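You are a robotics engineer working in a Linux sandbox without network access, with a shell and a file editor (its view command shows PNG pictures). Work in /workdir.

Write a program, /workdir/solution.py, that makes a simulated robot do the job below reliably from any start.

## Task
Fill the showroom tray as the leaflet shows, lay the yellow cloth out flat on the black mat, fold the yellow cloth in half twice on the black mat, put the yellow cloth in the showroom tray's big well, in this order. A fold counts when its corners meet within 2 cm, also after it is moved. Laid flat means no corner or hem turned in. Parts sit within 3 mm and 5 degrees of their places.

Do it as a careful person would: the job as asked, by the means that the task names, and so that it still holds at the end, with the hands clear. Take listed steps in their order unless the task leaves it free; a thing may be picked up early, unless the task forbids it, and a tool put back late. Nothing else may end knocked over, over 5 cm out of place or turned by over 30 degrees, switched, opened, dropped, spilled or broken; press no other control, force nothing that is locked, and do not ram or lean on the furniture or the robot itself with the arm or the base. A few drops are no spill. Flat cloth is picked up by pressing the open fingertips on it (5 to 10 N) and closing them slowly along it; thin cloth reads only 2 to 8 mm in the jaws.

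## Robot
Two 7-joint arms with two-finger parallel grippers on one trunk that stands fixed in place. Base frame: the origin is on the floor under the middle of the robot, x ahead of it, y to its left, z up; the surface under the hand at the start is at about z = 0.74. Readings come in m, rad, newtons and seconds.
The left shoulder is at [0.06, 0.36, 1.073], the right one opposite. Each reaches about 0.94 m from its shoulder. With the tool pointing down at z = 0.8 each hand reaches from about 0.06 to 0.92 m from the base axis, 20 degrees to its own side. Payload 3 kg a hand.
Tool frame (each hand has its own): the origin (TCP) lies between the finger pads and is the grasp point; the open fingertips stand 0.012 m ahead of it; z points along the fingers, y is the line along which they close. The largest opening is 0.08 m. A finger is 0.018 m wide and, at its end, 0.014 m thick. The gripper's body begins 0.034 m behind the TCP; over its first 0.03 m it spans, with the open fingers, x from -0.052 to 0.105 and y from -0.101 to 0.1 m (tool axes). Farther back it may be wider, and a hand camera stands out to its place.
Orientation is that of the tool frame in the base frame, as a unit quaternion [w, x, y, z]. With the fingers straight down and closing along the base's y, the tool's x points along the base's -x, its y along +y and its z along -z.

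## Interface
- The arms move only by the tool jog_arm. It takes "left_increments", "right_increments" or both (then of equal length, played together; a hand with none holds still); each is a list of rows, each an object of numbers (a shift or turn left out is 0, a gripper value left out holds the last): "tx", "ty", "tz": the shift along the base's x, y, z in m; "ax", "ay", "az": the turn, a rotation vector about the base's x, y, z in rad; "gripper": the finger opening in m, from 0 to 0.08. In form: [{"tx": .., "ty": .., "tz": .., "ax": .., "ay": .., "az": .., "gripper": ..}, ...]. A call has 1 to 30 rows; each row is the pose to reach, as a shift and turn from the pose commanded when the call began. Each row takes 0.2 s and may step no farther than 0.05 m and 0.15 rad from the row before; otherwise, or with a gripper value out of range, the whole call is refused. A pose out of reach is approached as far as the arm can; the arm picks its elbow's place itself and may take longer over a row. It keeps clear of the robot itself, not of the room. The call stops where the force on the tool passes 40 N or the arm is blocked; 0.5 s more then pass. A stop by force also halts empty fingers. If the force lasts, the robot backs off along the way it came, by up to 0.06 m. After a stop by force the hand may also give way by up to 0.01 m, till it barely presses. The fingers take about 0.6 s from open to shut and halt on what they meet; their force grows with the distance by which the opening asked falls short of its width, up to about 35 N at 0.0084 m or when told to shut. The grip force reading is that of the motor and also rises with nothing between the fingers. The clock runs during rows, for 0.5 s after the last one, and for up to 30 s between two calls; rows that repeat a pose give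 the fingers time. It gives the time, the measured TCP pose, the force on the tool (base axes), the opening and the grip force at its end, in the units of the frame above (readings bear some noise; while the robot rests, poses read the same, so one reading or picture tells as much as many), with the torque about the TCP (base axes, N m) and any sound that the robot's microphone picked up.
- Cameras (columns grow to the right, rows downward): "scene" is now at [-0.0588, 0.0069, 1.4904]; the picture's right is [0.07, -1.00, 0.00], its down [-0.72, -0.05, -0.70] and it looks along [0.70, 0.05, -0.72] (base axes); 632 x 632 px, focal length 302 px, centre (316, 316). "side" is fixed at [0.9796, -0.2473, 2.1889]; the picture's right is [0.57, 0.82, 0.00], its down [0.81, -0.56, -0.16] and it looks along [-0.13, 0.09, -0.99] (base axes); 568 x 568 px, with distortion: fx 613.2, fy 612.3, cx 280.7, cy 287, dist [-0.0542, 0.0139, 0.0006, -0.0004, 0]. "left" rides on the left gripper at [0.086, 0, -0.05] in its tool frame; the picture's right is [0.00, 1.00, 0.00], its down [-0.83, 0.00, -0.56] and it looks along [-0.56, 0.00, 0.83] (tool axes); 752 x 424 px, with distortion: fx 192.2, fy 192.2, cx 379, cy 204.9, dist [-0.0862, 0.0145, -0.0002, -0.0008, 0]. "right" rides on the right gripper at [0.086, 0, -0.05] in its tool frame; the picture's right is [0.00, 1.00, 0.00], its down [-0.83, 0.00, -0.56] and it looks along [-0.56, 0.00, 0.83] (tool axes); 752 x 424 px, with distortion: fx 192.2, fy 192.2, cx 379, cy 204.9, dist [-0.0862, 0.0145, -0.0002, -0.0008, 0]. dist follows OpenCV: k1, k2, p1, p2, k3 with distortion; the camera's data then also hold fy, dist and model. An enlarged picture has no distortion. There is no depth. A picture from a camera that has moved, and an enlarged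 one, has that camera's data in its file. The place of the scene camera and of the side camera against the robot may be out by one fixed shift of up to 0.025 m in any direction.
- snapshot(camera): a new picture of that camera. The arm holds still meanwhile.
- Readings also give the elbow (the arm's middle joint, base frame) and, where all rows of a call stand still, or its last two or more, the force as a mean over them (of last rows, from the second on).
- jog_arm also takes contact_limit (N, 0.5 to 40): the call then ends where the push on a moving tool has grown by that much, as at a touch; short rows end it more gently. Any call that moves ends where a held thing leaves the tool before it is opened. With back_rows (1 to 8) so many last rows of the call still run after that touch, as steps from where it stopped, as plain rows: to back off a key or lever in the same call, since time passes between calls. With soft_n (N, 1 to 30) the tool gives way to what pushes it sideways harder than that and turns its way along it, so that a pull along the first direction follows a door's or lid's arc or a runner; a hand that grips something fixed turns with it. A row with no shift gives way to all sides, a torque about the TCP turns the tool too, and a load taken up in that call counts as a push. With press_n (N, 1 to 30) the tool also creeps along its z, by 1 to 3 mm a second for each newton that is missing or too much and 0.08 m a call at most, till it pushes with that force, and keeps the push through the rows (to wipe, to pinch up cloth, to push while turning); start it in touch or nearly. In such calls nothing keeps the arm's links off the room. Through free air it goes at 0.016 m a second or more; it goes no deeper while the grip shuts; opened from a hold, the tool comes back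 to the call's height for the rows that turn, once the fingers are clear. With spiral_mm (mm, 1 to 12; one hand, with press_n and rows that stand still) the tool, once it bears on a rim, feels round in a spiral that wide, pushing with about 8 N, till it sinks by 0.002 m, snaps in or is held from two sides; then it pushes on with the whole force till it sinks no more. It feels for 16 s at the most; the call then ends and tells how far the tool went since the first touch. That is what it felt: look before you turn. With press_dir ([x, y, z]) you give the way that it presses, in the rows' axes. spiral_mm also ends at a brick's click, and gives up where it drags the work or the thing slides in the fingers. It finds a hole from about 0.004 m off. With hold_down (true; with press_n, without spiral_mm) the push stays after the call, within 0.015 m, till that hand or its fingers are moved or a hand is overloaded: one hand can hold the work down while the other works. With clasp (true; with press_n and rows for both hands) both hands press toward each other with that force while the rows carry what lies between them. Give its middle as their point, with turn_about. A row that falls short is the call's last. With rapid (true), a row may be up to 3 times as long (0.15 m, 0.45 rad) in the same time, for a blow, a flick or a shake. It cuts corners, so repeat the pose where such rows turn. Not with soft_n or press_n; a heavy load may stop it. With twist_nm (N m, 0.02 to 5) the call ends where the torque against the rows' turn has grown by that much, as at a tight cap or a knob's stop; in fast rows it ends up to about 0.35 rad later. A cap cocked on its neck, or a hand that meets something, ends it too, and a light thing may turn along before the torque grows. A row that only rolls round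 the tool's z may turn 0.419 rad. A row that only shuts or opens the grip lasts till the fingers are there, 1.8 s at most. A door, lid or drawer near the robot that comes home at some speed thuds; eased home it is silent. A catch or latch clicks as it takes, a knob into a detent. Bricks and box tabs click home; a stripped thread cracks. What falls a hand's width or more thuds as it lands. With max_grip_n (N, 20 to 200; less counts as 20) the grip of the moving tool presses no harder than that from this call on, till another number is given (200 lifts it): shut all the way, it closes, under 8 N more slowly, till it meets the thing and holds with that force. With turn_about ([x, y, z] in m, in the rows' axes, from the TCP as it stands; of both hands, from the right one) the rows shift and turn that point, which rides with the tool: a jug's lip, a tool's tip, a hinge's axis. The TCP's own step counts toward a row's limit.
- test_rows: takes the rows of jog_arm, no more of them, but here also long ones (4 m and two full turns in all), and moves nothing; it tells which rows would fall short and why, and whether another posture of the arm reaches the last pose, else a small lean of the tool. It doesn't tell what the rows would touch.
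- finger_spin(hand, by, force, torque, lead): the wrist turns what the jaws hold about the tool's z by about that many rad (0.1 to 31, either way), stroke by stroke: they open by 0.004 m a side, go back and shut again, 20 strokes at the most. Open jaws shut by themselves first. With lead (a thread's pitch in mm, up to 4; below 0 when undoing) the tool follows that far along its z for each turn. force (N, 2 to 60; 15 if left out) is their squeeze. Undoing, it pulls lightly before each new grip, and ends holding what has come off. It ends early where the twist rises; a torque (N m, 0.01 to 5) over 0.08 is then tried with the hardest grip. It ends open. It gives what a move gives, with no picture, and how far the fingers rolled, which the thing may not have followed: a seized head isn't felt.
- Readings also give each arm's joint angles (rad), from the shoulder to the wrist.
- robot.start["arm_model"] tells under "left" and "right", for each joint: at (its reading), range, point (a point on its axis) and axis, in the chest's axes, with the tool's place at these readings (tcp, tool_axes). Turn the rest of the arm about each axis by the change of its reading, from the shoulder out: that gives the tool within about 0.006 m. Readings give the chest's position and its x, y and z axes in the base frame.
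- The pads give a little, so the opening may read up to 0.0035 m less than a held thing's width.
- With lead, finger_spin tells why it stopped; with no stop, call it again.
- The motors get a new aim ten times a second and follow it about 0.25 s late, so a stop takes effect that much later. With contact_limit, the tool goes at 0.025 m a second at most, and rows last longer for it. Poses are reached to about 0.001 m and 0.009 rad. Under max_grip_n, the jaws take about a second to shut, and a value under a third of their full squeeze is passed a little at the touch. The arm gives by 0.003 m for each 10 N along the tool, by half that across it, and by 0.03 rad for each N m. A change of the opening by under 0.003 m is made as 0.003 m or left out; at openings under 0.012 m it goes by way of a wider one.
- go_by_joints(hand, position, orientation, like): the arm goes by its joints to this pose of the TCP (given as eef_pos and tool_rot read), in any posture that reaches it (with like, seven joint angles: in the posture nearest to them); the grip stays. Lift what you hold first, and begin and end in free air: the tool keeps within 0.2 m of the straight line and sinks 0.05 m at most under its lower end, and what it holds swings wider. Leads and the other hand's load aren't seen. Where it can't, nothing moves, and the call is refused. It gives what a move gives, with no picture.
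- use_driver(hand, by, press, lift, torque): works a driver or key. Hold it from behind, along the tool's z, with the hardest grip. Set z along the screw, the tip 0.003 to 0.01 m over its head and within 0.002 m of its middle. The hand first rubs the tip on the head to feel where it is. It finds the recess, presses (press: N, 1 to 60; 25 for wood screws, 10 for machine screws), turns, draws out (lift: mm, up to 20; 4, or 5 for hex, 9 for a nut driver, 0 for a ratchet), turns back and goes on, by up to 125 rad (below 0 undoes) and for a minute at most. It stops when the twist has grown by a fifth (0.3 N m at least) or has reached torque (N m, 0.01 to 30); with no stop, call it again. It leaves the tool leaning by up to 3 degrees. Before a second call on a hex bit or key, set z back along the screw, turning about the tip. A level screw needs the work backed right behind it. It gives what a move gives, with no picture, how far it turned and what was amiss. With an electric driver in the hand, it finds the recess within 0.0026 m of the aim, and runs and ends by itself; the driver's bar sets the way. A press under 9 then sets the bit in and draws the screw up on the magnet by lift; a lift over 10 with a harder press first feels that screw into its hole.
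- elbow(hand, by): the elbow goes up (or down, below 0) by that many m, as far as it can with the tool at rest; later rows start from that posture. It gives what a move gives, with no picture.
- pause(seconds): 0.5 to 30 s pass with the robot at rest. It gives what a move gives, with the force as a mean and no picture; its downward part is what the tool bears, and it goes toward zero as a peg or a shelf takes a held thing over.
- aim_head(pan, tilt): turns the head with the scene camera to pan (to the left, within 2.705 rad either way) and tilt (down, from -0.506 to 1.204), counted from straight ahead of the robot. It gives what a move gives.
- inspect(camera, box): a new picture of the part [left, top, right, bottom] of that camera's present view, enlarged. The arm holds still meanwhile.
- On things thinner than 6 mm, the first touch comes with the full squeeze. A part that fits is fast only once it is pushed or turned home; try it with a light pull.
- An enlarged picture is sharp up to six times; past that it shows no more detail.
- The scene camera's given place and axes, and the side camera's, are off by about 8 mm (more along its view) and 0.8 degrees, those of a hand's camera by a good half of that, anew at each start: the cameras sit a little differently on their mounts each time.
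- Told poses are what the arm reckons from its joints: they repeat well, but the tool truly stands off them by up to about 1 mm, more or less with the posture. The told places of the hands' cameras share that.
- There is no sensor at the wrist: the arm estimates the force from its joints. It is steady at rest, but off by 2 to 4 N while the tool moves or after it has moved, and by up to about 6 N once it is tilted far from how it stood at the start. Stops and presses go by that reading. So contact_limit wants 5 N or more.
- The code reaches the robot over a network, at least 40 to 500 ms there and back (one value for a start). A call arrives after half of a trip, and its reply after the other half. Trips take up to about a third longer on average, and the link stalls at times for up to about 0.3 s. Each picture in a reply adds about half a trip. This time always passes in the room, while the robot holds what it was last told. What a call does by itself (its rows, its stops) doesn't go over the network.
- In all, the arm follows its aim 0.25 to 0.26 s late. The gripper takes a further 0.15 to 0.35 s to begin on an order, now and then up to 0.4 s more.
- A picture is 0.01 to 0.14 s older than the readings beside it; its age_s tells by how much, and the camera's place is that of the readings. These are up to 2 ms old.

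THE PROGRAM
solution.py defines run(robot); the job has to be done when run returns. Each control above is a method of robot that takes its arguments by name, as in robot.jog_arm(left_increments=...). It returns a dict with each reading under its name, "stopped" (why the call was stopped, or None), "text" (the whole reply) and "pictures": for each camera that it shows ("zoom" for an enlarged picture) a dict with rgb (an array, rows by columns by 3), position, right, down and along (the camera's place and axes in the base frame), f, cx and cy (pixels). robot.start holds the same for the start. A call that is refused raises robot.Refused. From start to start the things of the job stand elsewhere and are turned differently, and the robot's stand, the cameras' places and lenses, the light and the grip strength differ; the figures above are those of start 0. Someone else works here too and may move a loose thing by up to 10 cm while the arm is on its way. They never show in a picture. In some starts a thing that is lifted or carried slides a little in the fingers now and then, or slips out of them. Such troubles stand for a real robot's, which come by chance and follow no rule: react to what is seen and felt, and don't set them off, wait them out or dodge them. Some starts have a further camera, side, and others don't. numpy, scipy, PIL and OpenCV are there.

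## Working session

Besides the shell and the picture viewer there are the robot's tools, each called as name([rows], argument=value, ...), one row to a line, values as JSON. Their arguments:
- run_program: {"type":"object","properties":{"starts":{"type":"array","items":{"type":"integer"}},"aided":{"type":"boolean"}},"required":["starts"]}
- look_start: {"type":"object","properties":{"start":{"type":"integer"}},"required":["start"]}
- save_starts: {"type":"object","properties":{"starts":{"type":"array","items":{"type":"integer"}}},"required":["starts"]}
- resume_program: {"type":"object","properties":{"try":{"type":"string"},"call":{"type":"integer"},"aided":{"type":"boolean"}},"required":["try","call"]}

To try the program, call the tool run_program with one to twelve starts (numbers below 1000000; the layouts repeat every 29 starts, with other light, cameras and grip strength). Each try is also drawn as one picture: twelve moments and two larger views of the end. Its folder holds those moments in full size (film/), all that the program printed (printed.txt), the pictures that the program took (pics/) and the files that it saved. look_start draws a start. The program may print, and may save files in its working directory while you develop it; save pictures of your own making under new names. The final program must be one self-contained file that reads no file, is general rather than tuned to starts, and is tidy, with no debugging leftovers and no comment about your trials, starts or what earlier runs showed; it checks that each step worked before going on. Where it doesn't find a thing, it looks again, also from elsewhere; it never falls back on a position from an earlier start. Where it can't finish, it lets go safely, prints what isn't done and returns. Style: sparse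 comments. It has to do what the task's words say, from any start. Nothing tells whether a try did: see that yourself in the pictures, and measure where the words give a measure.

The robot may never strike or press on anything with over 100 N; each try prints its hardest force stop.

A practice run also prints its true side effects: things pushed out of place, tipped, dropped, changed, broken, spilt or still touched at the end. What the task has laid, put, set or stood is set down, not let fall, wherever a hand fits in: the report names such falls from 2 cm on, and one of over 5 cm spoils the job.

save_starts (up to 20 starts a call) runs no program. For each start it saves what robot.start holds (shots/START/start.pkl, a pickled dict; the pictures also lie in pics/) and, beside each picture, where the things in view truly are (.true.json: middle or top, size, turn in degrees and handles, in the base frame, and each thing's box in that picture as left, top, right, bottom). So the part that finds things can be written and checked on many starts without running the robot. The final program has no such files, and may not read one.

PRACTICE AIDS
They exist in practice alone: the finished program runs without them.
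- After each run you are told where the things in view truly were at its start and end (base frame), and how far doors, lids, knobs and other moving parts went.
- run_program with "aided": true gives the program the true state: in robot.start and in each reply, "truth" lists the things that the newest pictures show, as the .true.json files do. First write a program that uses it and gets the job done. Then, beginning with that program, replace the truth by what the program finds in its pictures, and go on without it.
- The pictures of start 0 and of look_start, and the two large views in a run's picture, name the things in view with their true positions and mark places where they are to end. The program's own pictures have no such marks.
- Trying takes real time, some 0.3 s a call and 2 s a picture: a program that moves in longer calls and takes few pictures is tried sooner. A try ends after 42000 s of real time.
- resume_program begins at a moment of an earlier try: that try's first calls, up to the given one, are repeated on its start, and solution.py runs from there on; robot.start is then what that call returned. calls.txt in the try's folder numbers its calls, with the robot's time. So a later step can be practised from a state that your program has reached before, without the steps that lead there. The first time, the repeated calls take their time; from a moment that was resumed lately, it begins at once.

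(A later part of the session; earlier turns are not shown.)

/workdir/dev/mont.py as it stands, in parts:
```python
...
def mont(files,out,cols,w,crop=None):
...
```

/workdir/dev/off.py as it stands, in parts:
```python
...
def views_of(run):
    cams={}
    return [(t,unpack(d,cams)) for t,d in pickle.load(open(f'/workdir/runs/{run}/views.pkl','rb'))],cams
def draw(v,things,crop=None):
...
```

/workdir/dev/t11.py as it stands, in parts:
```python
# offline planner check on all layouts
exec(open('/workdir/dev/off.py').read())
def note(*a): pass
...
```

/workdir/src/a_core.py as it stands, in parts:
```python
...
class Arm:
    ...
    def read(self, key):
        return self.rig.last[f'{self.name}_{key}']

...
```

run_program(starts=[36,46,60,39,44,49], aided=true)

```text
start 36: the program ran to its end; ended at 288 s after 232 calls; force stops 0; side effects: none; picture: runs/017_start36/film.png
truly, at the start (base frame, m): small cleaner bottle middle [0.604, -0.153, 0.78], turned 39.0 degrees; round watch charger middle [0.762, -0.116, 0.746], turned -78.0 degrees; green watch head middle [0.767, -0.26, 0.745], turned -89.0 degrees; green strap pack middle [0.923, -0.236, 0.772], turned -151.0 degrees; round watch charger middle [0.612, -0.092, 0.746], turned -167.0 degrees; purple watch head middle [0.706, -0.119, 0.745], turned 89.0 degrees; purple strap pack middle [0.673, -0.178, 0.772], turned -157.0 degrees; round watch charger middle [0.819, -0.017, 0.746], turned -28.0 degrees; orange watch head middle [0.836, -0.225, 0.745], turned -8.0 degrees; orange strap pack middle [0.741, -0.035, 0.772], turned -70.0 degrees; round watch charger middle [0.829, -0.147, 0.746], turned -154.0 degrees; red watch head middle [0.621, -0.254, 0.745],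 turned -96.0 degrees; red strap pack middle [0.741, -0.182, 0.772], turned -101.0 degrees; yellow cloth middle [0.75, 0.19, 0.763], its own corners [[0.782, 0.283, 0.743], [0.75, 0.196, 0.744], [0.662, 0.105, 0.743], [0.665, 0.169, 0.755]], 23% lying open; black mat top [0.78, 0.19, 0.742], turned -90.0 degrees; showroom tray's big well top [0.688, -0.385, 0.748], turned -90.0 degrees
truly, at the end (base frame, m): small cleaner bottle middle [0.604, -0.153, 0.78], turned 39.0 degrees; round watch charger middle [0.762, -0.116, 0.746], turned -78.0 degrees; green watch head middle [0.767, -0.26, 0.745], turned -89.0 degrees; green strap pack middle [0.923, -0.236, 0.772], turned -151.0 degrees; round watch charger middle [0.899, -0.325, 0.754], turned -122.0 degrees; purple watch head middle [0.706, -0.119, 0.745], turned 89.0 degrees; purple strap pack middle [0.673, -0.178, 0.772], turned -157.0 degrees; round watch charger middle [0.895, -0.422, 0.757], turned -75.0 degrees; orange watch head middle [0.836, -0.225, 0.745], turned -8.0 degrees; orange strap pack middle [0.688, -0.385, 0.78], turned -60.0 degrees; round watch charger middle [0.897, -0.374, 0.754], turned 147.0 degrees; red watch head middle [0.621, -0.254, 0.745], turned -96.0 degrees; red strap pack middle [0.741, -0.182, 0.772], turned -101.0 degrees; yellow cloth middle [0.75, 0.19, 0.763], its own corners [[0.782, 0.283, 0.743], [0.75, 0.196, 0.744], [0.662, 0.105, 0.743], [0.665, 0.169, 0.755]], 23% lying open; black mat top [0.78, 0.19, 0.742], turned -90.0 degrees; showroom tray's big well top [0.688, -0.385, 0.748], turned -90.0 degrees
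.3864  0.7996 -0.2   ]
166   gone charger 0.8064516
175 MOVE right charger [ 0.8282 -0.148 ] yaw 0.3 pitch 0.35 -> [ 0.8959 -0.3743  0.7655 -0.783 ]
184   hand: shift [-1.9 -0.3  1.8] err [-1.4 -0.6 -3.2] yaw 0 tilt 0/0 s0.69 w 0.0325
188   hand: shift [ 0.7 -0.2  0.8] err [ 0.7 -1.2 -0.8] yaw 0 tilt 0/0 s0.75 w 0.0325
   [191.9] stopped in row 4 (right hand): the force on the tool changed by as much as was asked; the commanded pose now lies on the row's line, as far along as the tool got
192   lowered charger [ 0.0006 -0.0009  0.0013] [1.6, -2.6, 2.7]
195   down: [1.  0.  0.6 0. ] err [-0.4 -1.3  0.1] yaw 0 tilt 1/0 s0.82 true-goal [-0.4  1.9 -0.1] 147.0
195 MOVE right orange strap pack [ 0.7405 -0.0369] yaw -4.4 pitch 0.0 -> [ 0.6874 -0.3864  0.7996 -4.1888]
207   hand: shift [-0.8 -0.8  1. ] err [-0.2 -1.3 -1.5] yaw -180 tilt 1/0 s0.81 w 0.0213
212   hand: shift [-0.7 -0.9  0.9] err [ 0.1 -1.2 -1. ] yaw 180 tilt 1/0 s0.80 w 0.0213
215   lowered orange strap pack [0.0001 0.0004 0.0005] [0.4, 0.2, 0.8]
218   down: [0.4 0.  0.8 0.2] err [-0.5 -0.9 -0.4] yaw -180 tilt 1/0 s0.85 true-goal [0.6 1.4 0.4] -60.0
218 MOVE right charger [ 0.8188 -0.0189] yaw -0.0 pitch 0.5 -> [ 0.8953 -0.4237  0.7659 -0.783 ]
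232   hand: shift [-5.1  0.   3.1] err [-2.5 -0.9 -6.1] yaw 0 tilt 6/0 s0.48 w 0.0329
238   hand: shift [0.7 0.4 0.7] err [ 0.3 -1.4 -0.9] yaw 0 tilt 0/0 s0.70 w 0.0329
   [242.7] stopped in row 4 (right hand): the force on the tool changed by as much as was asked; the commanded pose now lies on the row's line, as far along as the tool got
243   lowered charger [ 0.0011 -0.0011  0.0062] [2.8, 1.0, 2.0]
245   down: [4.7 0.  0.5 0. ] err [-0.7 -0.5 -2.9] yaw 0 tilt 0/10 s0.68 true-goal [-2.5  3.9  2.9] -75.0
245 MOVE right charger [ 0.8943 -0.4225] yaw -0.8 pitch 0.5 -> [ 0.8953 -0.4237  0.7659 -0.783 ]
253   bad grip 0.0416
Traceback (most recent call last):
  File "solution.py", line 1372, in guarded
    job(robot)
    ~~~^^^^^^^
  File "solution.py", line 1383, in job
    Filler(room).fill()
    ~~~~~~~~~~~~~~~~~^^
  File "solution.py", line 1289, in fill
    self.make(move)
    ~~~~~~~~~^^^^^^
  File "solution.py", line 1247, in make
    if not self.take(move):
           ~~~~~~~~~^^^^^^
  File "solution.py", line 1204, in take
    self.refind([part])
    ~~~~~~~~~~~^^^^^^^^
  File "solution.py", line 1175, in refind
    raise Trouble('not found: ' + ', '.join(str(Thing(kind, colour, UP)) for kind, colour in missing))
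<run_path>.Trouble: not found: charger

start 46: the program ran to its end; ended at 186 s after 119 calls; force stops 0; side effects: none; picture: runs/017_start46/film.png
truly, at the start (base frame, m): small cleaner bottle middle [0.906, -0.16, 0.78], turned 15.0 degrees; round watch charger middle [0.638, -0.015, 0.746], turned 114.0 degrees; green watch head middle [0.669, -0.243, 0.745], turned -82.0 degrees; green strap pack middle [0.615, -0.084, 0.772], turned -110.0 degrees; round watch charger middle [0.79, -0.057, 0.746], turned -72.0 degrees; purple watch head middle [0.83, -0.139, 0.745], turned -172.0 degrees; purple strap pack middle [0.732, -0.094, 0.772], turned -59.0 degrees; round watch charger middle [0.678, -0.112, 0.746], turned 176.0 degrees; orange watch head middle [0.752, -0.18, 0.745], turned 63.0 degrees; orange strap pack middle [0.901, -0.097, 0.772], turned 146.0 degrees; round watch charger middle [0.559, -0.076, 0.746], turned 95.0 degrees; red watch head middle [0.679, -0.18, 0.745], turned -171.0 degrees; red strap pack middle [0.826, -0.207, 0.772], turned -38.0 degrees; yellow cloth middle [0.728, 0.203, 0.759], its own corners [[0.746, 0.3, 0.743], [0.713, 0.228, 0.743], [0.667, 0.086, 0.743], [0.656, 0.227, 0.747]], 27% lying open; black mat top [0.73, 0.19, 0.742], turned -90.0 degrees; showroom tray's big well top [0.638, -0.385, 0.748], turned -90.0 degrees
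truly, at the end (base frame, m): small cleaner bottle middle [0.906, -0.16, 0.78], turned 15.0 degrees; round watch charger middle [0.847, -0.324, 0.754], turned 114.0 degrees; green watch head middle [0.669, -0.243, 0.745], turned -82.0 degrees; green strap pack middle [0.615, -0.084, 0.772], turned -110.0 degrees; round watch charger middle [0.848, -0.424, 0.754], turned -146.0 degrees; purple watch head middle [0.83, -0.139, 0.745], turned -172.0 degrees; purple strap pack middle [0.732, -0.094, 0.772], turned -59.0 degrees; round watch charger middle [0.678, -0.112, 0.746], turned 176.0 degrees; orange watch head middle [0.752, -0.18, 0.745], turned 63.0 degrees; orange strap pack middle [0.901, -0.097, 0.772], turned 146.0 degrees; round watch charger middle [0.847, -0.374, 0.754], turned 65.0 degrees; red watch head middle [0.679, -0.18, 0.745], turned -171.0 degrees; red strap pack middle [0.826, -0.207, 0.772], turned -38.0 degrees; yellow cloth middle [0.728, 0.203, 0.759], its own corners [[0.746, 0.3, 0.743], [0.713, 0.228, 0.743], [0.667, 0.086, 0.743], [0.656, 0.227, 0.747]], 27% lying open; black mat top [0.73, 0.19, 0.742], turned -90.0 degrees; showroom tray's big well top [0.638, -0.385, 0.748], turned -90.0 degrees
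 -3.3851 -0.4204  6.0226 -8.9402] 35.6
40   leaflet [ 0.3265 -0.1052  0.5264] -0.9996276786427655
leaflet (array([ 0.9646, -0.3846,  0.7407]), array([-0.8602,  0.0878,  0.5024])) 40.3
missing [] 50.7
mounts [-2.0868  2.464  -1.4375  2.9787  2.1153 -6.6329] [  0.9451  -2.7954 -18.37    -9.3789  -5.9458 -11.4969] 70.3
70 MOVE right charger [ 0.6378 -0.0143] yaw -1.0 pitch 0.35 -> [ 0.8468 -0.3231  0.7666 -1.0437]
80   hand: shift [-1.2 -0.4  1.1] err [-0.5  0.  -1.3] yaw 0 tilt 1/0 s0.74 w 0.0328
86   hand: shift [-0.6  0.2  0.5] err [ 1.  -0.3  0.2] yaw 0 tilt 1/0 s0.77 w 0.0328
91   lowered charger [ 0.0003 -0.0002  0.0012] [0.8, -0.7, 2.9]
94   down: [0.4 0.  0.2 0. ] err [0.5 0.2 0.2] yaw 0 tilt 0/0 s0.82 true-goal [-0.9 -0.  -0.2] 114.0
94 MOVE right charger [ 0.5593 -0.0759] yaw -0.3 pitch 0.35 -> [ 0.8466 -0.3735  0.7666 -0.7819]
104   hand: shift [-2.7  0.3  1.8] err [-0.8  1.  -2.5] yaw 0 tilt 2/0 s0.46 w 0.033
110   hand: shift [-0.2  0.6  0.6] err [ 0.6 -0.2  0.1] yaw 0 tilt 0/0 s0.73 w 0.033
113   lowered charger [ 0.0007 -0.001   0.0015] [1.5, 0.4, 2.6]
116   down: [0.6 0.  0.4 0. ] err [0.5 0.2 1.2] yaw 0 tilt 0/0 s0.82 true-goal [-1.1 -0.  -1.2] 65.0
116 MOVE right charger [ 0.7891 -0.0571] yaw 0.5 pitch 0.0 -> [ 0.8482 -0.425   0.7642 -0.7819]
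127   hand: shift [-0.8  0.   1.2] err [-0.4 -0.2 -1. ] yaw 0 tilt 1/0 s0.76 w 0.0328
133   hand: shift [-0.6  0.2  0.6] err [ 0.8  0.2 -0.2] yaw 0 tilt 2/0 s0.69 w 0.0328
137   lowered charger [0.0004 0.0001 0.0005] [0.7, -1.4, 4.1]
   [140.2] stopped in row 3 (right hand): the held thing left the tool; the commanded pose is now the measured one
140   down: [1.8 0.  4.2 0. ] err [-0.2  0.7  1.2] yaw 0 tilt 4/0 s0.59 true-goal [-0.2  1.  -1.2] -146.0
140 MOVE right charger [ 0.8478 -0.4233] yaw -0.8 pitch 0.2 -> [ 0.8474 -0.4241  0.7657 -0.7819]
150   bad grip 0.0419
Traceback (most recent call last):
  File "solution.py", line 1372, in guarded
    job(robot)
    ~~~^^^^^^^
  File "solution.py", line 1383, in job
    Filler(room).fill()
    ~~~~~~~~~~~~~~~~~^^
  File "solution.py", line 1289, in fill
    self.make(move)
    ~~~~~~~~~^^^^^^
  File "solution.py", line 1247, in make
    if not self.take(move):
           ~~~~~~~~~^^^^^^
  File "solution.py", line 1204, in take
    self.refind([part])
    ~~~~~~~~~~~^^^^^^^^
  File "solution.py", line 1175, in refind
    raise Trouble('not found: ' + ', '.join(str(Thing(kind, colour, UP)) for kind, colour in missing))
<run_path>.Trouble: not found: charger

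start 60: the program ran to its end; ended at 197 s after 109 calls; force stops 0; side effects: none; picture: runs/017_start60/film.png
truly, at the start (base frame, m): small cleaner bottle middle [0.648, 0.009, 0.78], turned -90.0 degrees; round watch charger middle [0.641, -0.091, 0.746], turned -127.0 degrees; green watch head middle [0.739, -0.189, 0.745], turned -66.0 degrees; green strap pack middle [0.827, -0.135, 0.772], turned -6.0 degrees; round watch charger middle [0.646, -0.157, 0.746], turned -91.0 degrees; purple watch head middle [0.907, -0.109, 0.745], turned -22.0 degrees; purple strap pack middle [0.698, -0.002, 0.772], turned 73.0 degrees; round watch charger middle [0.751, -0.104, 0.746], turned 109.0 degrees; orange watch head middle [0.587, -0.002, 0.745], turned 110.0 degrees; orange strap pack middle [0.813, -0.076, 0.772], turned -42.0 degrees; round watch charger middle [0.841, -0.205, 0.746], turned 114.0 degrees; red watch head middle [0.829, 0.014, 0.745], turned 110.0 degrees; red strap pack middle [0.754, -0.027, 0.772], turned -106.0 degrees; yellow cloth middle [0.786, 0.245, 0.761], its own corners [[0.817, 0.328, 0.743], [0.79, 0.24, 0.743], [0.709, 0.143, 0.743], [0.723, 0.296, 0.744]], 28% lying open; black mat top [0.78, 0.24, 0.742], turned -90.0 degrees; showroom tray's big well top [0.688, -0.335, 0.748], turned -90.0 degrees
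truly, at the end (base frame, m): small cleaner bottle middle [0.648, 0.009, 0.78], turned -90.0 degrees; round watch charger middle [0.897, -0.275, 0.754], turned -127.0 degrees; green watch head middle [0.739, -0.189, 0.745], turned -66.0 degrees; green strap pack middle [0.827, -0.135, 0.772], turned -6.0 degrees; round watch charger middle [0.898, -0.325, 0.754], turned -91.0 degrees; purple watch head middle [0.907, -0.109, 0.745], turned -22.0 degrees; purple strap pack middle [0.659, -0.167, 0.772], turned 66.0 degrees; round watch charger middle [0.751, -0.104, 0.746], turned 109.0 degrees; orange watch head middle [0.587, -0.002, 0.745], turned 110.0 degrees; orange strap pack middle [0.813, -0.076, 0.772], turned -42.0 degrees; round watch charger middle [0.898, -0.375, 0.754], turned -8.0 degrees; red watch head middle [0.829, 0.014, 0.745], turned 110.0 degrees; red strap pack middle [0.754, -0.027, 0.772], turned -106.0 degrees; yellow cloth middle [0.786, 0.245, 0.761], its own corners [[0.817, 0.328, 0.743], [0.79, 0.24, 0.743], [0.709, 0.143, 0.743], [0.723, 0.296, 0.744]], 28% lying open; black mat top [0.78, 0.24, 0.742], turned -90.0 degrees; showroom tray's big well top [0.688, -0.335, 0.748], turned -90.0 degrees
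27
96   lowered charger [ 0.0003 -0.0001  0.0017] [-2.7, 0.7, 2.4]
100   down: [0.8 0.  0.3 0. ] err [ 0.8 -0.4  0.1] yaw 0 tilt 0/0 s0.82 true-goal [-1.2 -0.3 -0.1] -127.0
100 MOVE right charger [ 0.646  -0.1568] yaw -0.8 pitch 0.5 -> [ 0.8961 -0.3225  0.7669 -0.7831]
110   hand: shift [-1.8  0.1  1.4] err [-0.6  0.8 -2.1] yaw 0 tilt 1/0 s0.74 w 0.033
115   hand: shift [-0.8 -0.2  0.9] err [0.6 0.1 0.6] yaw 0 tilt 0/0 s0.75 w 0.033
119   lowered charger [ 0.0009 -0.0007  0.0009] [-0.6, 0.0, 2.2]
122   down: [0.4 0.  0.5 0. ] err [ 0.6 -0.   1.1] yaw 0 tilt 0/0 s0.82 true-goal [-0.3 -0.3 -1.1] -91.0
122 MOVE right charger [ 0.8415 -0.2053] yaw -4.7 pitch 0.35 -> [ 0.8969 -0.3732  0.7665 -0.7831]
140   hand: shift [-1.3 -0.3  1.2] err [ 0.2 -0.8 -1.4] yaw 0 tilt 0/0 s0.78 w 0.033
152   hand: shift [0.  0.2 1.6] err [ 1.   0.2 -0.1] yaw 0 tilt 5/0 s0.57 w 0.0327
   [155.5] right hand out of reach, approached as far as the arm can: row 1 (row 1: the arm is stretched; short by 0.004 m and 0.0 rad)
156   lowered charger [-0.0029 -0.0002  0.0071] [-1.0, 0.7, -0.1]
159   down: [6.3 0.  1.3 0. ] err [-0.2  1.1 -1.9] yaw 0 tilt 1/9 s0.67 true-goal [-5.4  1.7  1.9] -16.0
159 MOVE right charger [ 0.8928 -0.3719] yaw -1.0 pitch 0.5 -> [ 0.8962 -0.3725  0.7669 -0.7831]
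169   hand: shift [ 1.2  0.2 -2. ] err [0.2 0.4 0.4] yaw 0 tilt 6/10 s0.73 w 0.0336
172   hand: shift [ 1.8 -0.  -2.2] err [ 1.  -0.1  0.8] yaw 0 tilt 6/11 s0.67 w 0.0336
176   lowered charger [ 0.0002 -0.0005  0.0001] [-0.8, 0.6, -0.6]
179   down: [0.4 0.  0.3 0. ] err [ 0.6 -0.   1.1] yaw 0 tilt 0/0 s0.82 true-goal [-0.4 -0.3 -1.1] -8.0
179 MOVE right purple strap pack [ 0.698  -0.0015] yaw -3.4 pitch 0.0 -> [ 0.6332 -0.2803  0.8006 -3.6652]
193   hand: shift [-3.4 -0.2  1.3] err [ 2.9 -0.3 -0.7] yaw 1 tilt 1/0 s0.42 w 0.0372
   [197.0] stopped in row 9 (right hand): the held thing left the tool; the commanded pose is now the measured one
197   carry failed purple strap pack 0.0324 stopped in row 9 (right hand): the held thing left the tool; the commanded pose is now the measured one
Traceback (most recent call last):
  File "solution.py", line 1372, in guarded
    job(robot)
    ~~~^^^^^^^
  File "solution.py", line 1383, in job
    Filler(room).fill()
    ~~~~~~~~~~~~~~~~~^^
  File "solution.py", line 1289, in fill
    self.make(move)
    ~~~~~~~~~^^^^^^
  File "solution.py", line 1255, in make
    raise Trouble(f'no way to carry the {part}')
<run_path>.Trouble: no way to carry the purple strap pack

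start 39: the program ran to its end; ended at 209 s after 130 calls; force stops 0; side effects: sh charger is still touched; picture: runs/017_start39/film.png
truly, at the start (base frame, m): small cleaner bottle middle [0.573, 0.038, 0.78], turned 170.0 degrees; round watch charger middle [0.85, 0.075, 0.746], turned 47.0 degrees; green watch head middle [0.738, -0.096, 0.745], turned -82.0 degrees; green strap pack middle [0.642, -0.073, 0.772], turned 72.0 degrees; round watch charger middle [0.75, -0.023, 0.746], turned 80.0 degrees; purple watch head middle [0.761, 0.103, 0.745], turned 130.0 degrees; purple strap pack middle [0.56, 0.111, 0.772], turned -86.0 degrees; round watch charger middle [0.856, -0.106, 0.746], turned 33.0 degrees; orange watch head middle [0.554, -0.018, 0.745], turned -90.0 degrees; orange strap pack middle [0.845, -0.04, 0.772], turned -91.0 degrees; round watch charger middle [0.664, -0.014, 0.746], turned -95.0 degrees; red watch head middle [0.691, 0.103, 0.745], turned -147.0 degrees; red strap pack middle [0.684, 0.042, 0.772], turned 39.0 degrees; yellow cloth middle [0.777, 0.354, 0.765], its own corners [[0.808, 0.446, 0.743], [0.766, 0.363, 0.743], [0.708, 0.252, 0.743], [0.719, 0.4, 0.745]], 25% lying open; black mat top [0.73, 0.34, 0.742], turned -90.0 degrees; showroom tray's big well top [0.638, -0.235, 0.748], turned -90.0 degrees
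truly, at the end (base frame, m): small cleaner bottle middle [0.573, 0.038, 0.78], turned 170.0 degrees; round watch charger middle [0.85, 0.074, 0.747], turned 47.0 degrees; green watch head middle [0.738, -0.096, 0.745], turned -82.0 degrees; green strap pack middle [0.584, -0.179, 0.78], turned 60.0 degrees; round watch charger middle [0.847, -0.224, 0.754], turned -115.0 degrees; purple watch head middle [0.761, 0.103, 0.745], turned 130.0 degrees; purple strap pack middle [0.56, 0.111, 0.772], turned -86.0 degrees; round watch charger middle [0.849, -0.176, 0.754], turned 34.0 degrees; orange watch head middle [0.554, -0.018, 0.745], turned -90.0 degrees; orange strap pack middle [0.845, -0.04, 0.772], turned -91.0 degrees; round watch charger middle [0.848, -0.274, 0.754], turned 85.0 degrees; red watch head middle [0.691, 0.103, 0.745], turned -147.0 degrees; red strap pack middle [0.684, 0.042, 0.772], turned 39.0 degrees; yellow cloth middle [0.777, 0.354, 0.765], its own corners [[0.808, 0.446, 0.743], [0.766, 0.363, 0.743], [0.708, 0.252, 0.743], [0.719, 0.4, 0.745]], 25% lying open; black mat top [0.73, 0.34, 0.742], turned -90.0 degrees; showroom tray's big well top [0.638, -0.235, 0.748], turned -90.0 degrees
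ool got
88 MOVE right charger [ 0.8576 -0.1073] yaw 0.5 pitch 0.65 -> [ 0.8453 -0.178   0.7665  0.5195]
99   hand: shift [-1.8 -0.6  1. ] err [-0.1 -0.8 -2.4] yaw 0 tilt 4/0 s0.62 w 0.0328
102   hand: shift [ 0.5 -0.6 -0.3] err [ 1.  -0.2  0. ] yaw 0 tilt 1/0 s0.64 w 0.0328
105   lowered charger [0.0009 0.0004 0.0023] [-2.4, 1.2, 4.5]
109   down: [0.2 0.  0.6 0. ] err [ 0.1 -0.1 -0.5] yaw 0 tilt 1/0 s0.82 true-goal [ 0.1 -0.   0.5] 34.0
109 MOVE right charger [ 0.7508 -0.0237] yaw -3.7 pitch 0.2 -> [ 0.8479 -0.2251  0.765  -0.7895]
126   hand: shift [-2.1 -0.   1.7] err [ 1.6 -1.4 -2.6] yaw 0 tilt 4/1 s0.61 w 0.0331
135   hand: shift [0.  0.3 0.7] err [ 1.1 -0.2 -0.7] yaw 0 tilt 1/1 s0.74 w 0.0331
139   lowered charger [ 0.0004 -0.0006  0.0005] [-0.7, -0.4, 1.4]
142   down: [1.2 0.  0.7 0. ] err [ 1.  -1.   0.5] yaw 0 tilt 1/0 s0.79 true-goal [-1.7  2.  -0.5] -115.0
142 MOVE right green strap pack [ 0.6417 -0.0732] yaw -3.5 pitch 0.0 -> [ 0.5839 -0.1799  0.8    -3.6652]
154   hand: shift [-1.7 -0.1  1.6] err [ 2.4 -1.1 -1.6] yaw 1 tilt 1/1 s0.83 w 0.0374
158   hand: shift [-1.4 -0.3  0.9] err [ 1.7 -0.7 -1. ] yaw 0 tilt 1/1 s0.80 w 0.0374
162   lowered green strap pack [-0.0005  0.      0.0002] [-1.4, 0.0, 1.1]
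164   down: [0.8 0.  2.9 0.2] err [ 0.7 -1.  -0. ] yaw 0 tilt 3/0 s0.74 true-goal [0.1 0.9 0. ] 60.0
164 MOVE right charger [ 0.6651 -0.014 ] yaw -4.2 pitch 0.5 -> [ 0.847  -0.2733  0.7663 -1.0513]
174   hand: shift [-1.3 -0.3  1.2] err [ 0.8 -1.1 -2.2] yaw 0 tilt 1/0 s0.75 w 0.0328
182   hand: shift [ 1.4 -0.2 -0.2] err [ 1.2 -1.6  0.6] yaw 0 tilt 1/0 s0.60 w 0.0328
185   lowered charger [ 0.0002 -0.0002  0.0024] [-2.7, 0.6, 5.3]
189   down: [1.4 0.  1.1 0. ] err [ 0.3 -0.6  0.5] yaw 0 tilt 1/0 s0.75 true-goal [-0.5  2.  -0.5] 85.0
191 MOVE left charger [0.8522 0.0735] yaw -0.5 pitch 0.65 -> [ 0.6364 -0.2865  0.7665 -1.0472]
199 MOVE left charger [0.8485 0.0737] yaw -0.5 pitch 0.5 -> [ 0.6369 -0.2874  0.7663 -1.0472]
208   hand: shift [-2.1  0.5  1.3] err [-2.2 -0.4 -2.7] yaw 0 tilt 1/0 s0.62 w 0.0328
208   carry failed charger 0.0328 None
Traceback (most recent call last):
  File "solution.py", line 1372, in guarded
    job(robot)
    ~~~^^^^^^^
  File "solution.py", line 1383, in job
    Filler(room).fill()
    ~~~~~~~~~~~~~~~~~^^
  File "solution.py", line 1289, in fill
    self.make(move)
    ~~~~~~~~~^^^^^^
  File "solution.py", line 1255, in make
    raise Trouble(f'no way to carry the {part}')
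<run_path>.Trouble: no way to carry the charger

start 44: the program ran to its end; ended at 154 s after 100 calls; force stops 0; side effects: none; picture: runs/017_start44/film.png
truly, at the start (base frame, m): small cleaner bottle middle [0.631, 0.114, 0.78], turned -155.0 degrees; round watch charger middle [0.526, -0.002, 0.746], turned 114.0 degrees; green watch head middle [0.729, -0.092, 0.745], turned -85.0 degrees; green strap pack middle [0.642, -0.013, 0.772], turned 122.0 degrees; round watch charger middle [0.72, 0.128, 0.746], turned 61.0 degrees; purple watch head middle [0.832, 0.003, 0.745], turned -72.0 degrees; purple strap pack middle [0.771, 0.07, 0.772], turned 1.0 degrees; round watch charger middle [0.609, 0.054, 0.746], turned -53.0 degrees; orange watch head middle [0.648, -0.088, 0.745], turned 81.0 degrees; orange strap pack middle [0.858, 0.112, 0.772], turned 80.0 degrees; round watch charger middle [0.729, -0.012, 0.746], turned 17.0 degrees; red watch head middle [0.683, 0.05, 0.745], turned 167.0 degrees; red strap pack middle [0.788, -0.076, 0.772], turned 166.0 degrees; yellow cloth middle [0.728, 0.35, 0.76], its own corners [[0.74, 0.44, 0.743], [0.725, 0.348, 0.742], [0.663, 0.23, 0.743], [0.685, 0.408, 0.747]], 27% lying open; black mat top [0.73, 0.34, 0.742], turned -90.0 degrees; showroom tray's big well top [0.638, -0.235, 0.748], turned -90.0 degrees
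truly, at the end (base frame, m): small cleaner bottle middle [0.631, 0.114, 0.78], turned -155.0 degrees; round watch charger middle [0.847, -0.175, 0.754], turned 114.0 degrees; green watch head middle [0.729, -0.092, 0.745], turned -85.0 degrees; green strap pack middle [0.605, -0.035, 0.751], turned 122.0 degrees; round watch charger middle [0.72, 0.128, 0.746], turned 61.0 degrees; purple watch head middle [0.832, 0.003, 0.745], turned -72.0 degrees; purple strap pack middle [0.771, 0.07, 0.772], turned 1.0 degrees; round watch charger middle [0.609, 0.054, 0.746], turned -53.0 degrees; orange watch head middle [0.648, -0.088, 0.745], turned 81.0 degrees; orange strap pack middle [0.858, 0.112, 0.772], turned 80.0 degrees; round watch charger middle [0.847, -0.225, 0.756], turned -29.0 degrees; red watch head middle [0.683, 0.05, 0.745], turned 167.0 degrees; red strap pack middle [0.788, -0.076, 0.772], turned 166.0 degrees; yellow cloth middle [0.728, 0.35, 0.76], its own corners [[0.74, 0.44, 0.743], [0.725, 0.348, 0.742], [0.663, 0.23, 0.743], [0.685, 0.408, 0.747]], 27% lying open; black mat top [0.73, 0.34, 0.742], turned -90.0 degrees; showroom tray's big well top [0.638, -0.235, 0.748], turned -90.0 degrees
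tray [ 0.638  -0.2346  0.7484] -0.0035972211411049258 0.9831933 [-0.7448  1.2365  5.6573  3.9667 -4.4478 -0.755 ] 36.9
42   leaflet [0.2867 0.0738 0.5243] -0.9988044958140592
leaflet (array([ 0.9247, -0.2356,  0.7404]), array([-0.8636, -0.0607,  0.5006])) 41.8
missing [] 51.3
mounts [-1.1739  2.9095  1.8704 13.0859 -3.1801 -2.6272] [-10.1293   5.0193 -10.0417  -9.3492  -4.9017  22.801 ] 72.0
72 MOVE right charger [ 0.5253 -0.0012] yaw -0.5 pitch 0.35 -> [ 0.8464 -0.1743  0.7663 -0.5272]
82   hand: shift [-2.1  0.3  1.5] err [-0.2  0.4 -2.2] yaw 0 tilt 0/0 s0.70 w 0.0328
88   hand: shift [0.5 0.4 0.2] err [ 0.5 -0.1  0.7] yaw 0 tilt 1/1 s0.66 w 0.0328
92   lowered charger [ 0.0009 -0.0005  0.0014] [2.7, -2.4, 2.7]
95   down: [1.4 0.  1.  0. ] err [ 0.   0.3 -0.1] yaw 0 tilt 1/0 s0.82 true-goal [-1.3  0.4  0.1] 114.0
95 MOVE right charger [ 0.7288 -0.012 ] yaw 0.0 pitch 0.35 -> [ 0.8466 -0.2238  0.7663 -0.789 ]
105   hand: shift [-2.1 -0.1  1.7] err [-1.5  0.  -2.4] yaw 0 tilt 0/0 s0.68 w 0.0328
111   hand: shift [-0.8  0.2  1.7] err [ 0.1 -0.3 -1.2] yaw 0 tilt 7/0 s0.56 w 0.0328
114   lowered charger [ 0.0001 -0.0003  0.0012] [0.5, 3.1, 2.0]
118   down: [1.7 0.  0.8 0. ] err [-0.3  0.6 -1.1] yaw 0 tilt 1/4 s0.74 true-goal [-1.1  0.4  1.1] -29.0
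118 MOVE right charger [0.7205 0.1275] yaw 0.0 pitch 0.2 -> [ 0.847  -0.2745  0.7654 -0.789 ]
121   gone green strap pack 0.7876953
Traceback (most recent call last):
  File "solution.py", line 1372, in guarded
    job(robot)
    ~~~^^^^^^^
  File "solution.py", line 1383, in job
    Filler(room).fill()
    ~~~~~~~~~~~~~~~~~^^
  File "solution.py", line 1289, in fill
    self.make(move)
    ~~~~~~~~~^^^^^^
  File "solution.py", line 1247, in make
    if not self.take(move):
           ~~~~~~~~~^^^^^^
  File "solution.py", line 1191, in take
    self.refind(set(gone) | ({part} if part.support < 0.35 else set()))
    ~~~~~~~~~~~^^^^^^^^^^^^^^^^^^^^^^^^^^^^^^^^^^^^^^^^^^^^^^^^^^^^^^^^
  File "solution.py", line 1175, in refind
    raise Trouble('not found: ' + ', '.join(str(Thing(kind, colour, UP)) for kind, colour in missing))
<run_path>.Trouble: not found: green strap pack

start 49: the program ran to its end; ended at 686 s after 507 calls; force stops 0; side effects: none; picture: runs/017_start49/film.png
truly, at the start (base frame, m): small cleaner bottle middle [0.598, 0.01, 0.78], turned -155.0 degrees; round watch charger middle [0.768, 0.085, 0.746], turned -138.0 degrees; green watch head middle [0.703, -0.141, 0.745], turned -83.0 degrees; green strap pack middle [0.654, 0.029, 0.772], turned -132.0 degrees; round watch charger middle [0.858, -0.157, 0.746], turned -86.0 degrees; purple watch head middle [0.834, -0.031, 0.745], turned 91.0 degrees; purple strap pack middle [0.711, 0.017, 0.772], turned -56.0 degrees; round watch charger middle [0.768, -0.138, 0.746], turned -101.0 degrees; orange watch head middle [0.544, -0.14, 0.745], turned 128.0 degrees; orange strap pack middle [0.638, -0.068, 0.772], turned -26.0 degrees; round watch charger middle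 [0.718, -0.067, 0.746], turned 160.0 degrees; red watch head middle [0.635, -0.155, 0.745], turned -91.0 degrees; red strap pack middle [0.551, -0.065, 0.772], turned 56.0 degrees; yellow cloth middle [0.68, 0.281, 0.759], its own corners [[0.649, 0.38, 0.743], [0.652, 0.3, 0.745], [0.694, 0.147, 0.743], [0.603, 0.269, 0.747]], 27% lying open; black mat top [0.73, 0.29, 0.742], turned -90.0 degrees; showroom tray's big well top [0.638, -0.285, 0.748], turned -90.0 degrees
truly, at the end (base frame, m): small cleaner bottle middle [0.598, 0.01, 0.78], turned -155.0 degrees; round watch charger middle [0.847, -0.375, 0.754], turned 132.0 degrees; green watch head middle [0.77, -0.231, 0.753], turned -90.0 degrees; green strap pack middle [0.654, 0.029, 0.772], turned -132.0 degrees; round watch charger middle [0.847, -0.325, 0.754], turned -115.0 degrees; purple watch head middle [0.77, -0.293, 0.753], turned -90.0 degrees; purple strap pack middle [0.711, 0.017, 0.772], turned -56.0 degrees; round watch charger middle [0.848, -0.226, 0.754], turned -102.0 degrees; orange watch head middle [0.77, -0.355, 0.753], turned -90.0 degrees; orange strap pack middle [0.638, -0.068, 0.772], turned -26.0 degrees; round watch charger middle [0.848, -0.275, 0.754], turned -20.0 degrees; red watch head middle [0.77, -0.419, 0.753], turned -90.0 degrees; red strap pack middle [0.706, -0.42, 0.78], turned 90.0 degrees; yellow cloth middle [0.68, 0.281, 0.759], its own corners [[0.649, 0.38, 0.743], [0.652, 0.3, 0.745], [0.694, 0.147, 0.743], [0.603, 0.269, 0.747]], 27% lying open; black mat top [0.73, 0.29, 0.742], turned -90.0 degrees; showroom tray's big well top [0.638, -0.285, 0.748], turned -90.0 degrees
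nd: shift [ 0.1 -0.  -6.6] err [-0.1 -0.4  6.8] yaw 180 tilt 6/0 s0.73 w 0.0214
612   hand: shift [ 0.5 -0.   2.2] err [ 0.7 -0.5 -1.7] yaw 179 tilt 1/0 s0.69 w 0.0214
616   lowered red strap pack [ 0.0002  0.0004 -0.0007] [0.6, 1.4, 3.1]
619   down: [1.2 0.  7.3 0.2] err [0.2 0.4 0.2] yaw -180 tilt 7/0 s0.79 true-goal [ 0.3  0.6 -0.2] 90.0
619 MOVE right red strap pack [ 0.7062 -0.4206] yaw -1.6 pitch 0.0 -> [ 0.7057 -0.4216  0.8002 -1.5736]
626   hand: shift [-0.4 -0.2 -6.5] err [-0.5 -0.5  6.7] yaw -180 tilt 6/0 s0.72 w 0.0217
628   hand: shift [-0.4 -0.2  3.1] err [ 0.2 -0.3 -3.4] yaw -180 tilt 1/0 s0.66 w 0.0214
632   lowered red strap pack [-0.0006  0.0006 -0.0005] [2.1, 1.1, 1.7]
635   down: [1.2 0.  7.4 0.3] err [-0.2 -0.4  0.2] yaw 180 tilt 7/0 s0.80 true-goal [ 0.3  1.6 -0.2] 90.0
635 MOVE right red strap pack [ 0.7058 -0.4204] yaw -1.6 pitch 0.0 -> [ 0.7057 -0.4216  0.8002 -1.5736]
642   hand: shift [-0.7 -0.3 -6.7] err [-0.   0.1  6.9] yaw 180 tilt 6/0 s0.73 w 0.0214
645   hand: shift [-0.3 -0.3  2.5] err [ 0.2 -0.6 -2.7] yaw 180 tilt 1/1 s0.72 w 0.0214
649   lowered red strap pack [ 0.0002  0.0003 -0.0002] [0.2, 0.8, 2.8]
652   down: [1.  0.  7.4 0.6] err [-0.   0.3  0.2] yaw 179 tilt 7/0 s0.77 true-goal [ 0.3  0.6 -0.2] 91.0
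652 MOVE right red strap pack [ 0.706  -0.4207] yaw -1.6 pitch 0.0 -> [ 0.7057 -0.4216  0.8002 -1.5736]
659   hand: shift [-0.3 -0.1 -6.4] err [-0.   0.3  6.6] yaw 180 tilt 6/0 s0.70 w 0.0214
662   hand: shift [ 0.  -0.3  3.4] err [-0.   0.1 -3. ] yaw -180 tilt 1/0 s0.69 w 0.0214
666   lowered red strap pack [-0.0005  0.0003  0.    ] [1.3, 1.4, 1.7]
668   down: [1.4 0.  7.2 0.1] err [-0.3  0.8  0.2] yaw 180 tilt 7/0 s0.80 true-goal [ 0.3  0.6 -0.2] 90.0
668 MOVE right red strap pack [ 0.7057 -0.4202] yaw -1.6 pitch 0.0 -> [ 0.7057 -0.4216  0.8002 -1.5736]
675   hand: shift [-0.6 -0.3 -6.4] err [-0.   1.   6.6] yaw 180 tilt 6/1 s0.73 w 0.0214
678   hand: shift [-0.1 -0.2  2.4] err [-0.5 -0.6 -2.3] yaw 180 tilt 1/1 s0.71 w 0.0214
682   lowered red strap pack [ 0.0001 -0.0001  0.0001] [-0.1, 0.4, 1.2]
685   down: [1.7 0.  7.4 0.1] err [-0.1  0.   0.2] yaw 180 tilt 7/0 s0.78 true-goal [ 0.3  1.6 -0.2] 90.0
Traceback (most recent call last):
  File "solution.py", line 1372, in guarded
    job(robot)
    ~~~^^^^^^^
  File "solution.py", line 1383, in job
    Filler(room).fill()
    ~~~~~~~~~~~~~~~~~^^
  File "solution.py", line 1290, in fill
    raise Trouble('the tray is not filled')
<run_path>.Trouble: the tray is not filled
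```

```bash
cd /workdir && cat > dev/vw.py <<'E'
# vw.py RUN t0 t1 [filter] [cols] [w]
exec(open('/workdir/dev/off.py').read())
run=glob.glob('/workdir/runs/'+sys.argv[1]+'*')[0].split('/')[-1] if not os.path.isdir('/workdir/runs/'+sys.argv[1]) else sys.argv[1]
V,cams=views_of(run); ims=[]
for k,(t,v) in enumerate(V):
    T=float(t.split('@')[1])
    if float(sys.argv[2])<=T<=float(sys.argv[3]) and (len(sys.argv)<5 or sys.argv[4] in t):
        im=v.rgb[...,::-1].copy(); cv2.putText(im,f'{k} {t}',(5,25),0,0.8,(0,0,255),2); ims.append(im)
mont(ims,'/workdir/tmp/m1.png',int(sys.argv[5]) if len(sys.argv)>5 else 3,int(sys.argv[6]) if len(sys.argv)>6 else 440); print(len(ims))
E
python3 dev/vw.py 017_start44 96 122; cp tmp/m1.png tmp/m2.png;  python3 dev/vw.py 017_start36 225 254; head -22 runs/017_start36/printed.txt | cut -c1-200
```

```text
7
7
tray [ 0.6874 -0.3864  0.7476] 0.002426823901476607 0.98361915 [ 3.4012  5.1252  4.9594 -1.4036  3.7538 -0.1756] 33.8
38   leaflet [ 0.3022 -0.051   0.5037] -0.9961510017034958
leaflet (array([ 0.9896, -0.3856,  0.7396]), array([-0.8748,  0.0426,  0.4827])) 38.0
missing [] 45.4
mounts [-2.4302  0.6642  0.2582  6.1659 -5.0881  7.8165] [-4.5426  0.9842  2.9675  8.97   -4.0107  0.9696] 64.0
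64 MOVE right charger [ 0.6117 -0.0936] yaw -0.8 pitch 0.5 -> [ 0.8941 -0.3259  0.7659  0.0024]
73   hand: shift [-4.5 -0.3  2.9] err [-1.1  0.8 -5.6] yaw 0 tilt 5/0 s0.51 w 0.0325
79   hand: shift [ 0.6 -0.5  0.7] err [ 0.2 -0.3 -0.4] yaw 0 tilt 1/0 s0.66 w 0.0325
   [83.5] stopped in row 3 (right hand): the force on the tool changed by as much as was asked; the commanded pose now lies on the row's line, as far along as the tool got
84   lowered charger [-0.0001  0.0006  0.0055] [1.2, -0.1, 2.0]
87   down: [3.8 0.  0.6 0. ] err [-0.5 -1.3 -2.9] yaw 0 tilt 1/9 s0.67 true-goal [-3.3  1.9  2.9] -122.0
87 MOVE right charger [ 0.8935 -0.3253] yaw 0.3 pitch 0.5 -> [ 0.8943 -0.3267  0.7659  0.2642]
94   hand: shift [ 1.4 -0.  -0.8] err [-0.9 -0.2 -1.6] yaw 0 tilt 3/9 s0.58 w 0.0329
96   hand: shift [ 1.6 -0.  -1.1] err [-0.2 -0.8 -1.8] yaw 0 tilt 3/9 s0.51 w 0.0329
99   lowered charger [-0.0001  0.0001 -0.0002] [0.7, -0.2, 3.4]
102   down: [1.1 0.  1.8 0. ] err [-0.8 -0.3 -0.9] yaw 0 tilt 2/0 s0.82 true-goal [1.7 0.9 0.9] -122.0
102 MOVE right green strap pack [ 0.9239 -0.2375] yaw 0.3 pitch 0.8 -> [ 0.6874 -0.3864  0.7996 -0.2   ]
104   gone charger 0.8064516
113 MOVE right green strap pack [ 0.9238 -0.2374] yaw 0.4 pitch 0.8 -> [ 0.6874 -0.3864  0.7996 -0.2   ]
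116   gone charger 0.8172043
124 MOVE right green strap pack [ 0.9238 -0.237 ] yaw 0.3 pitch 0.8 -> [ 0.6874 -0.3864  0.7996 -0.2   ]
127   gone charger 0.8172043
```

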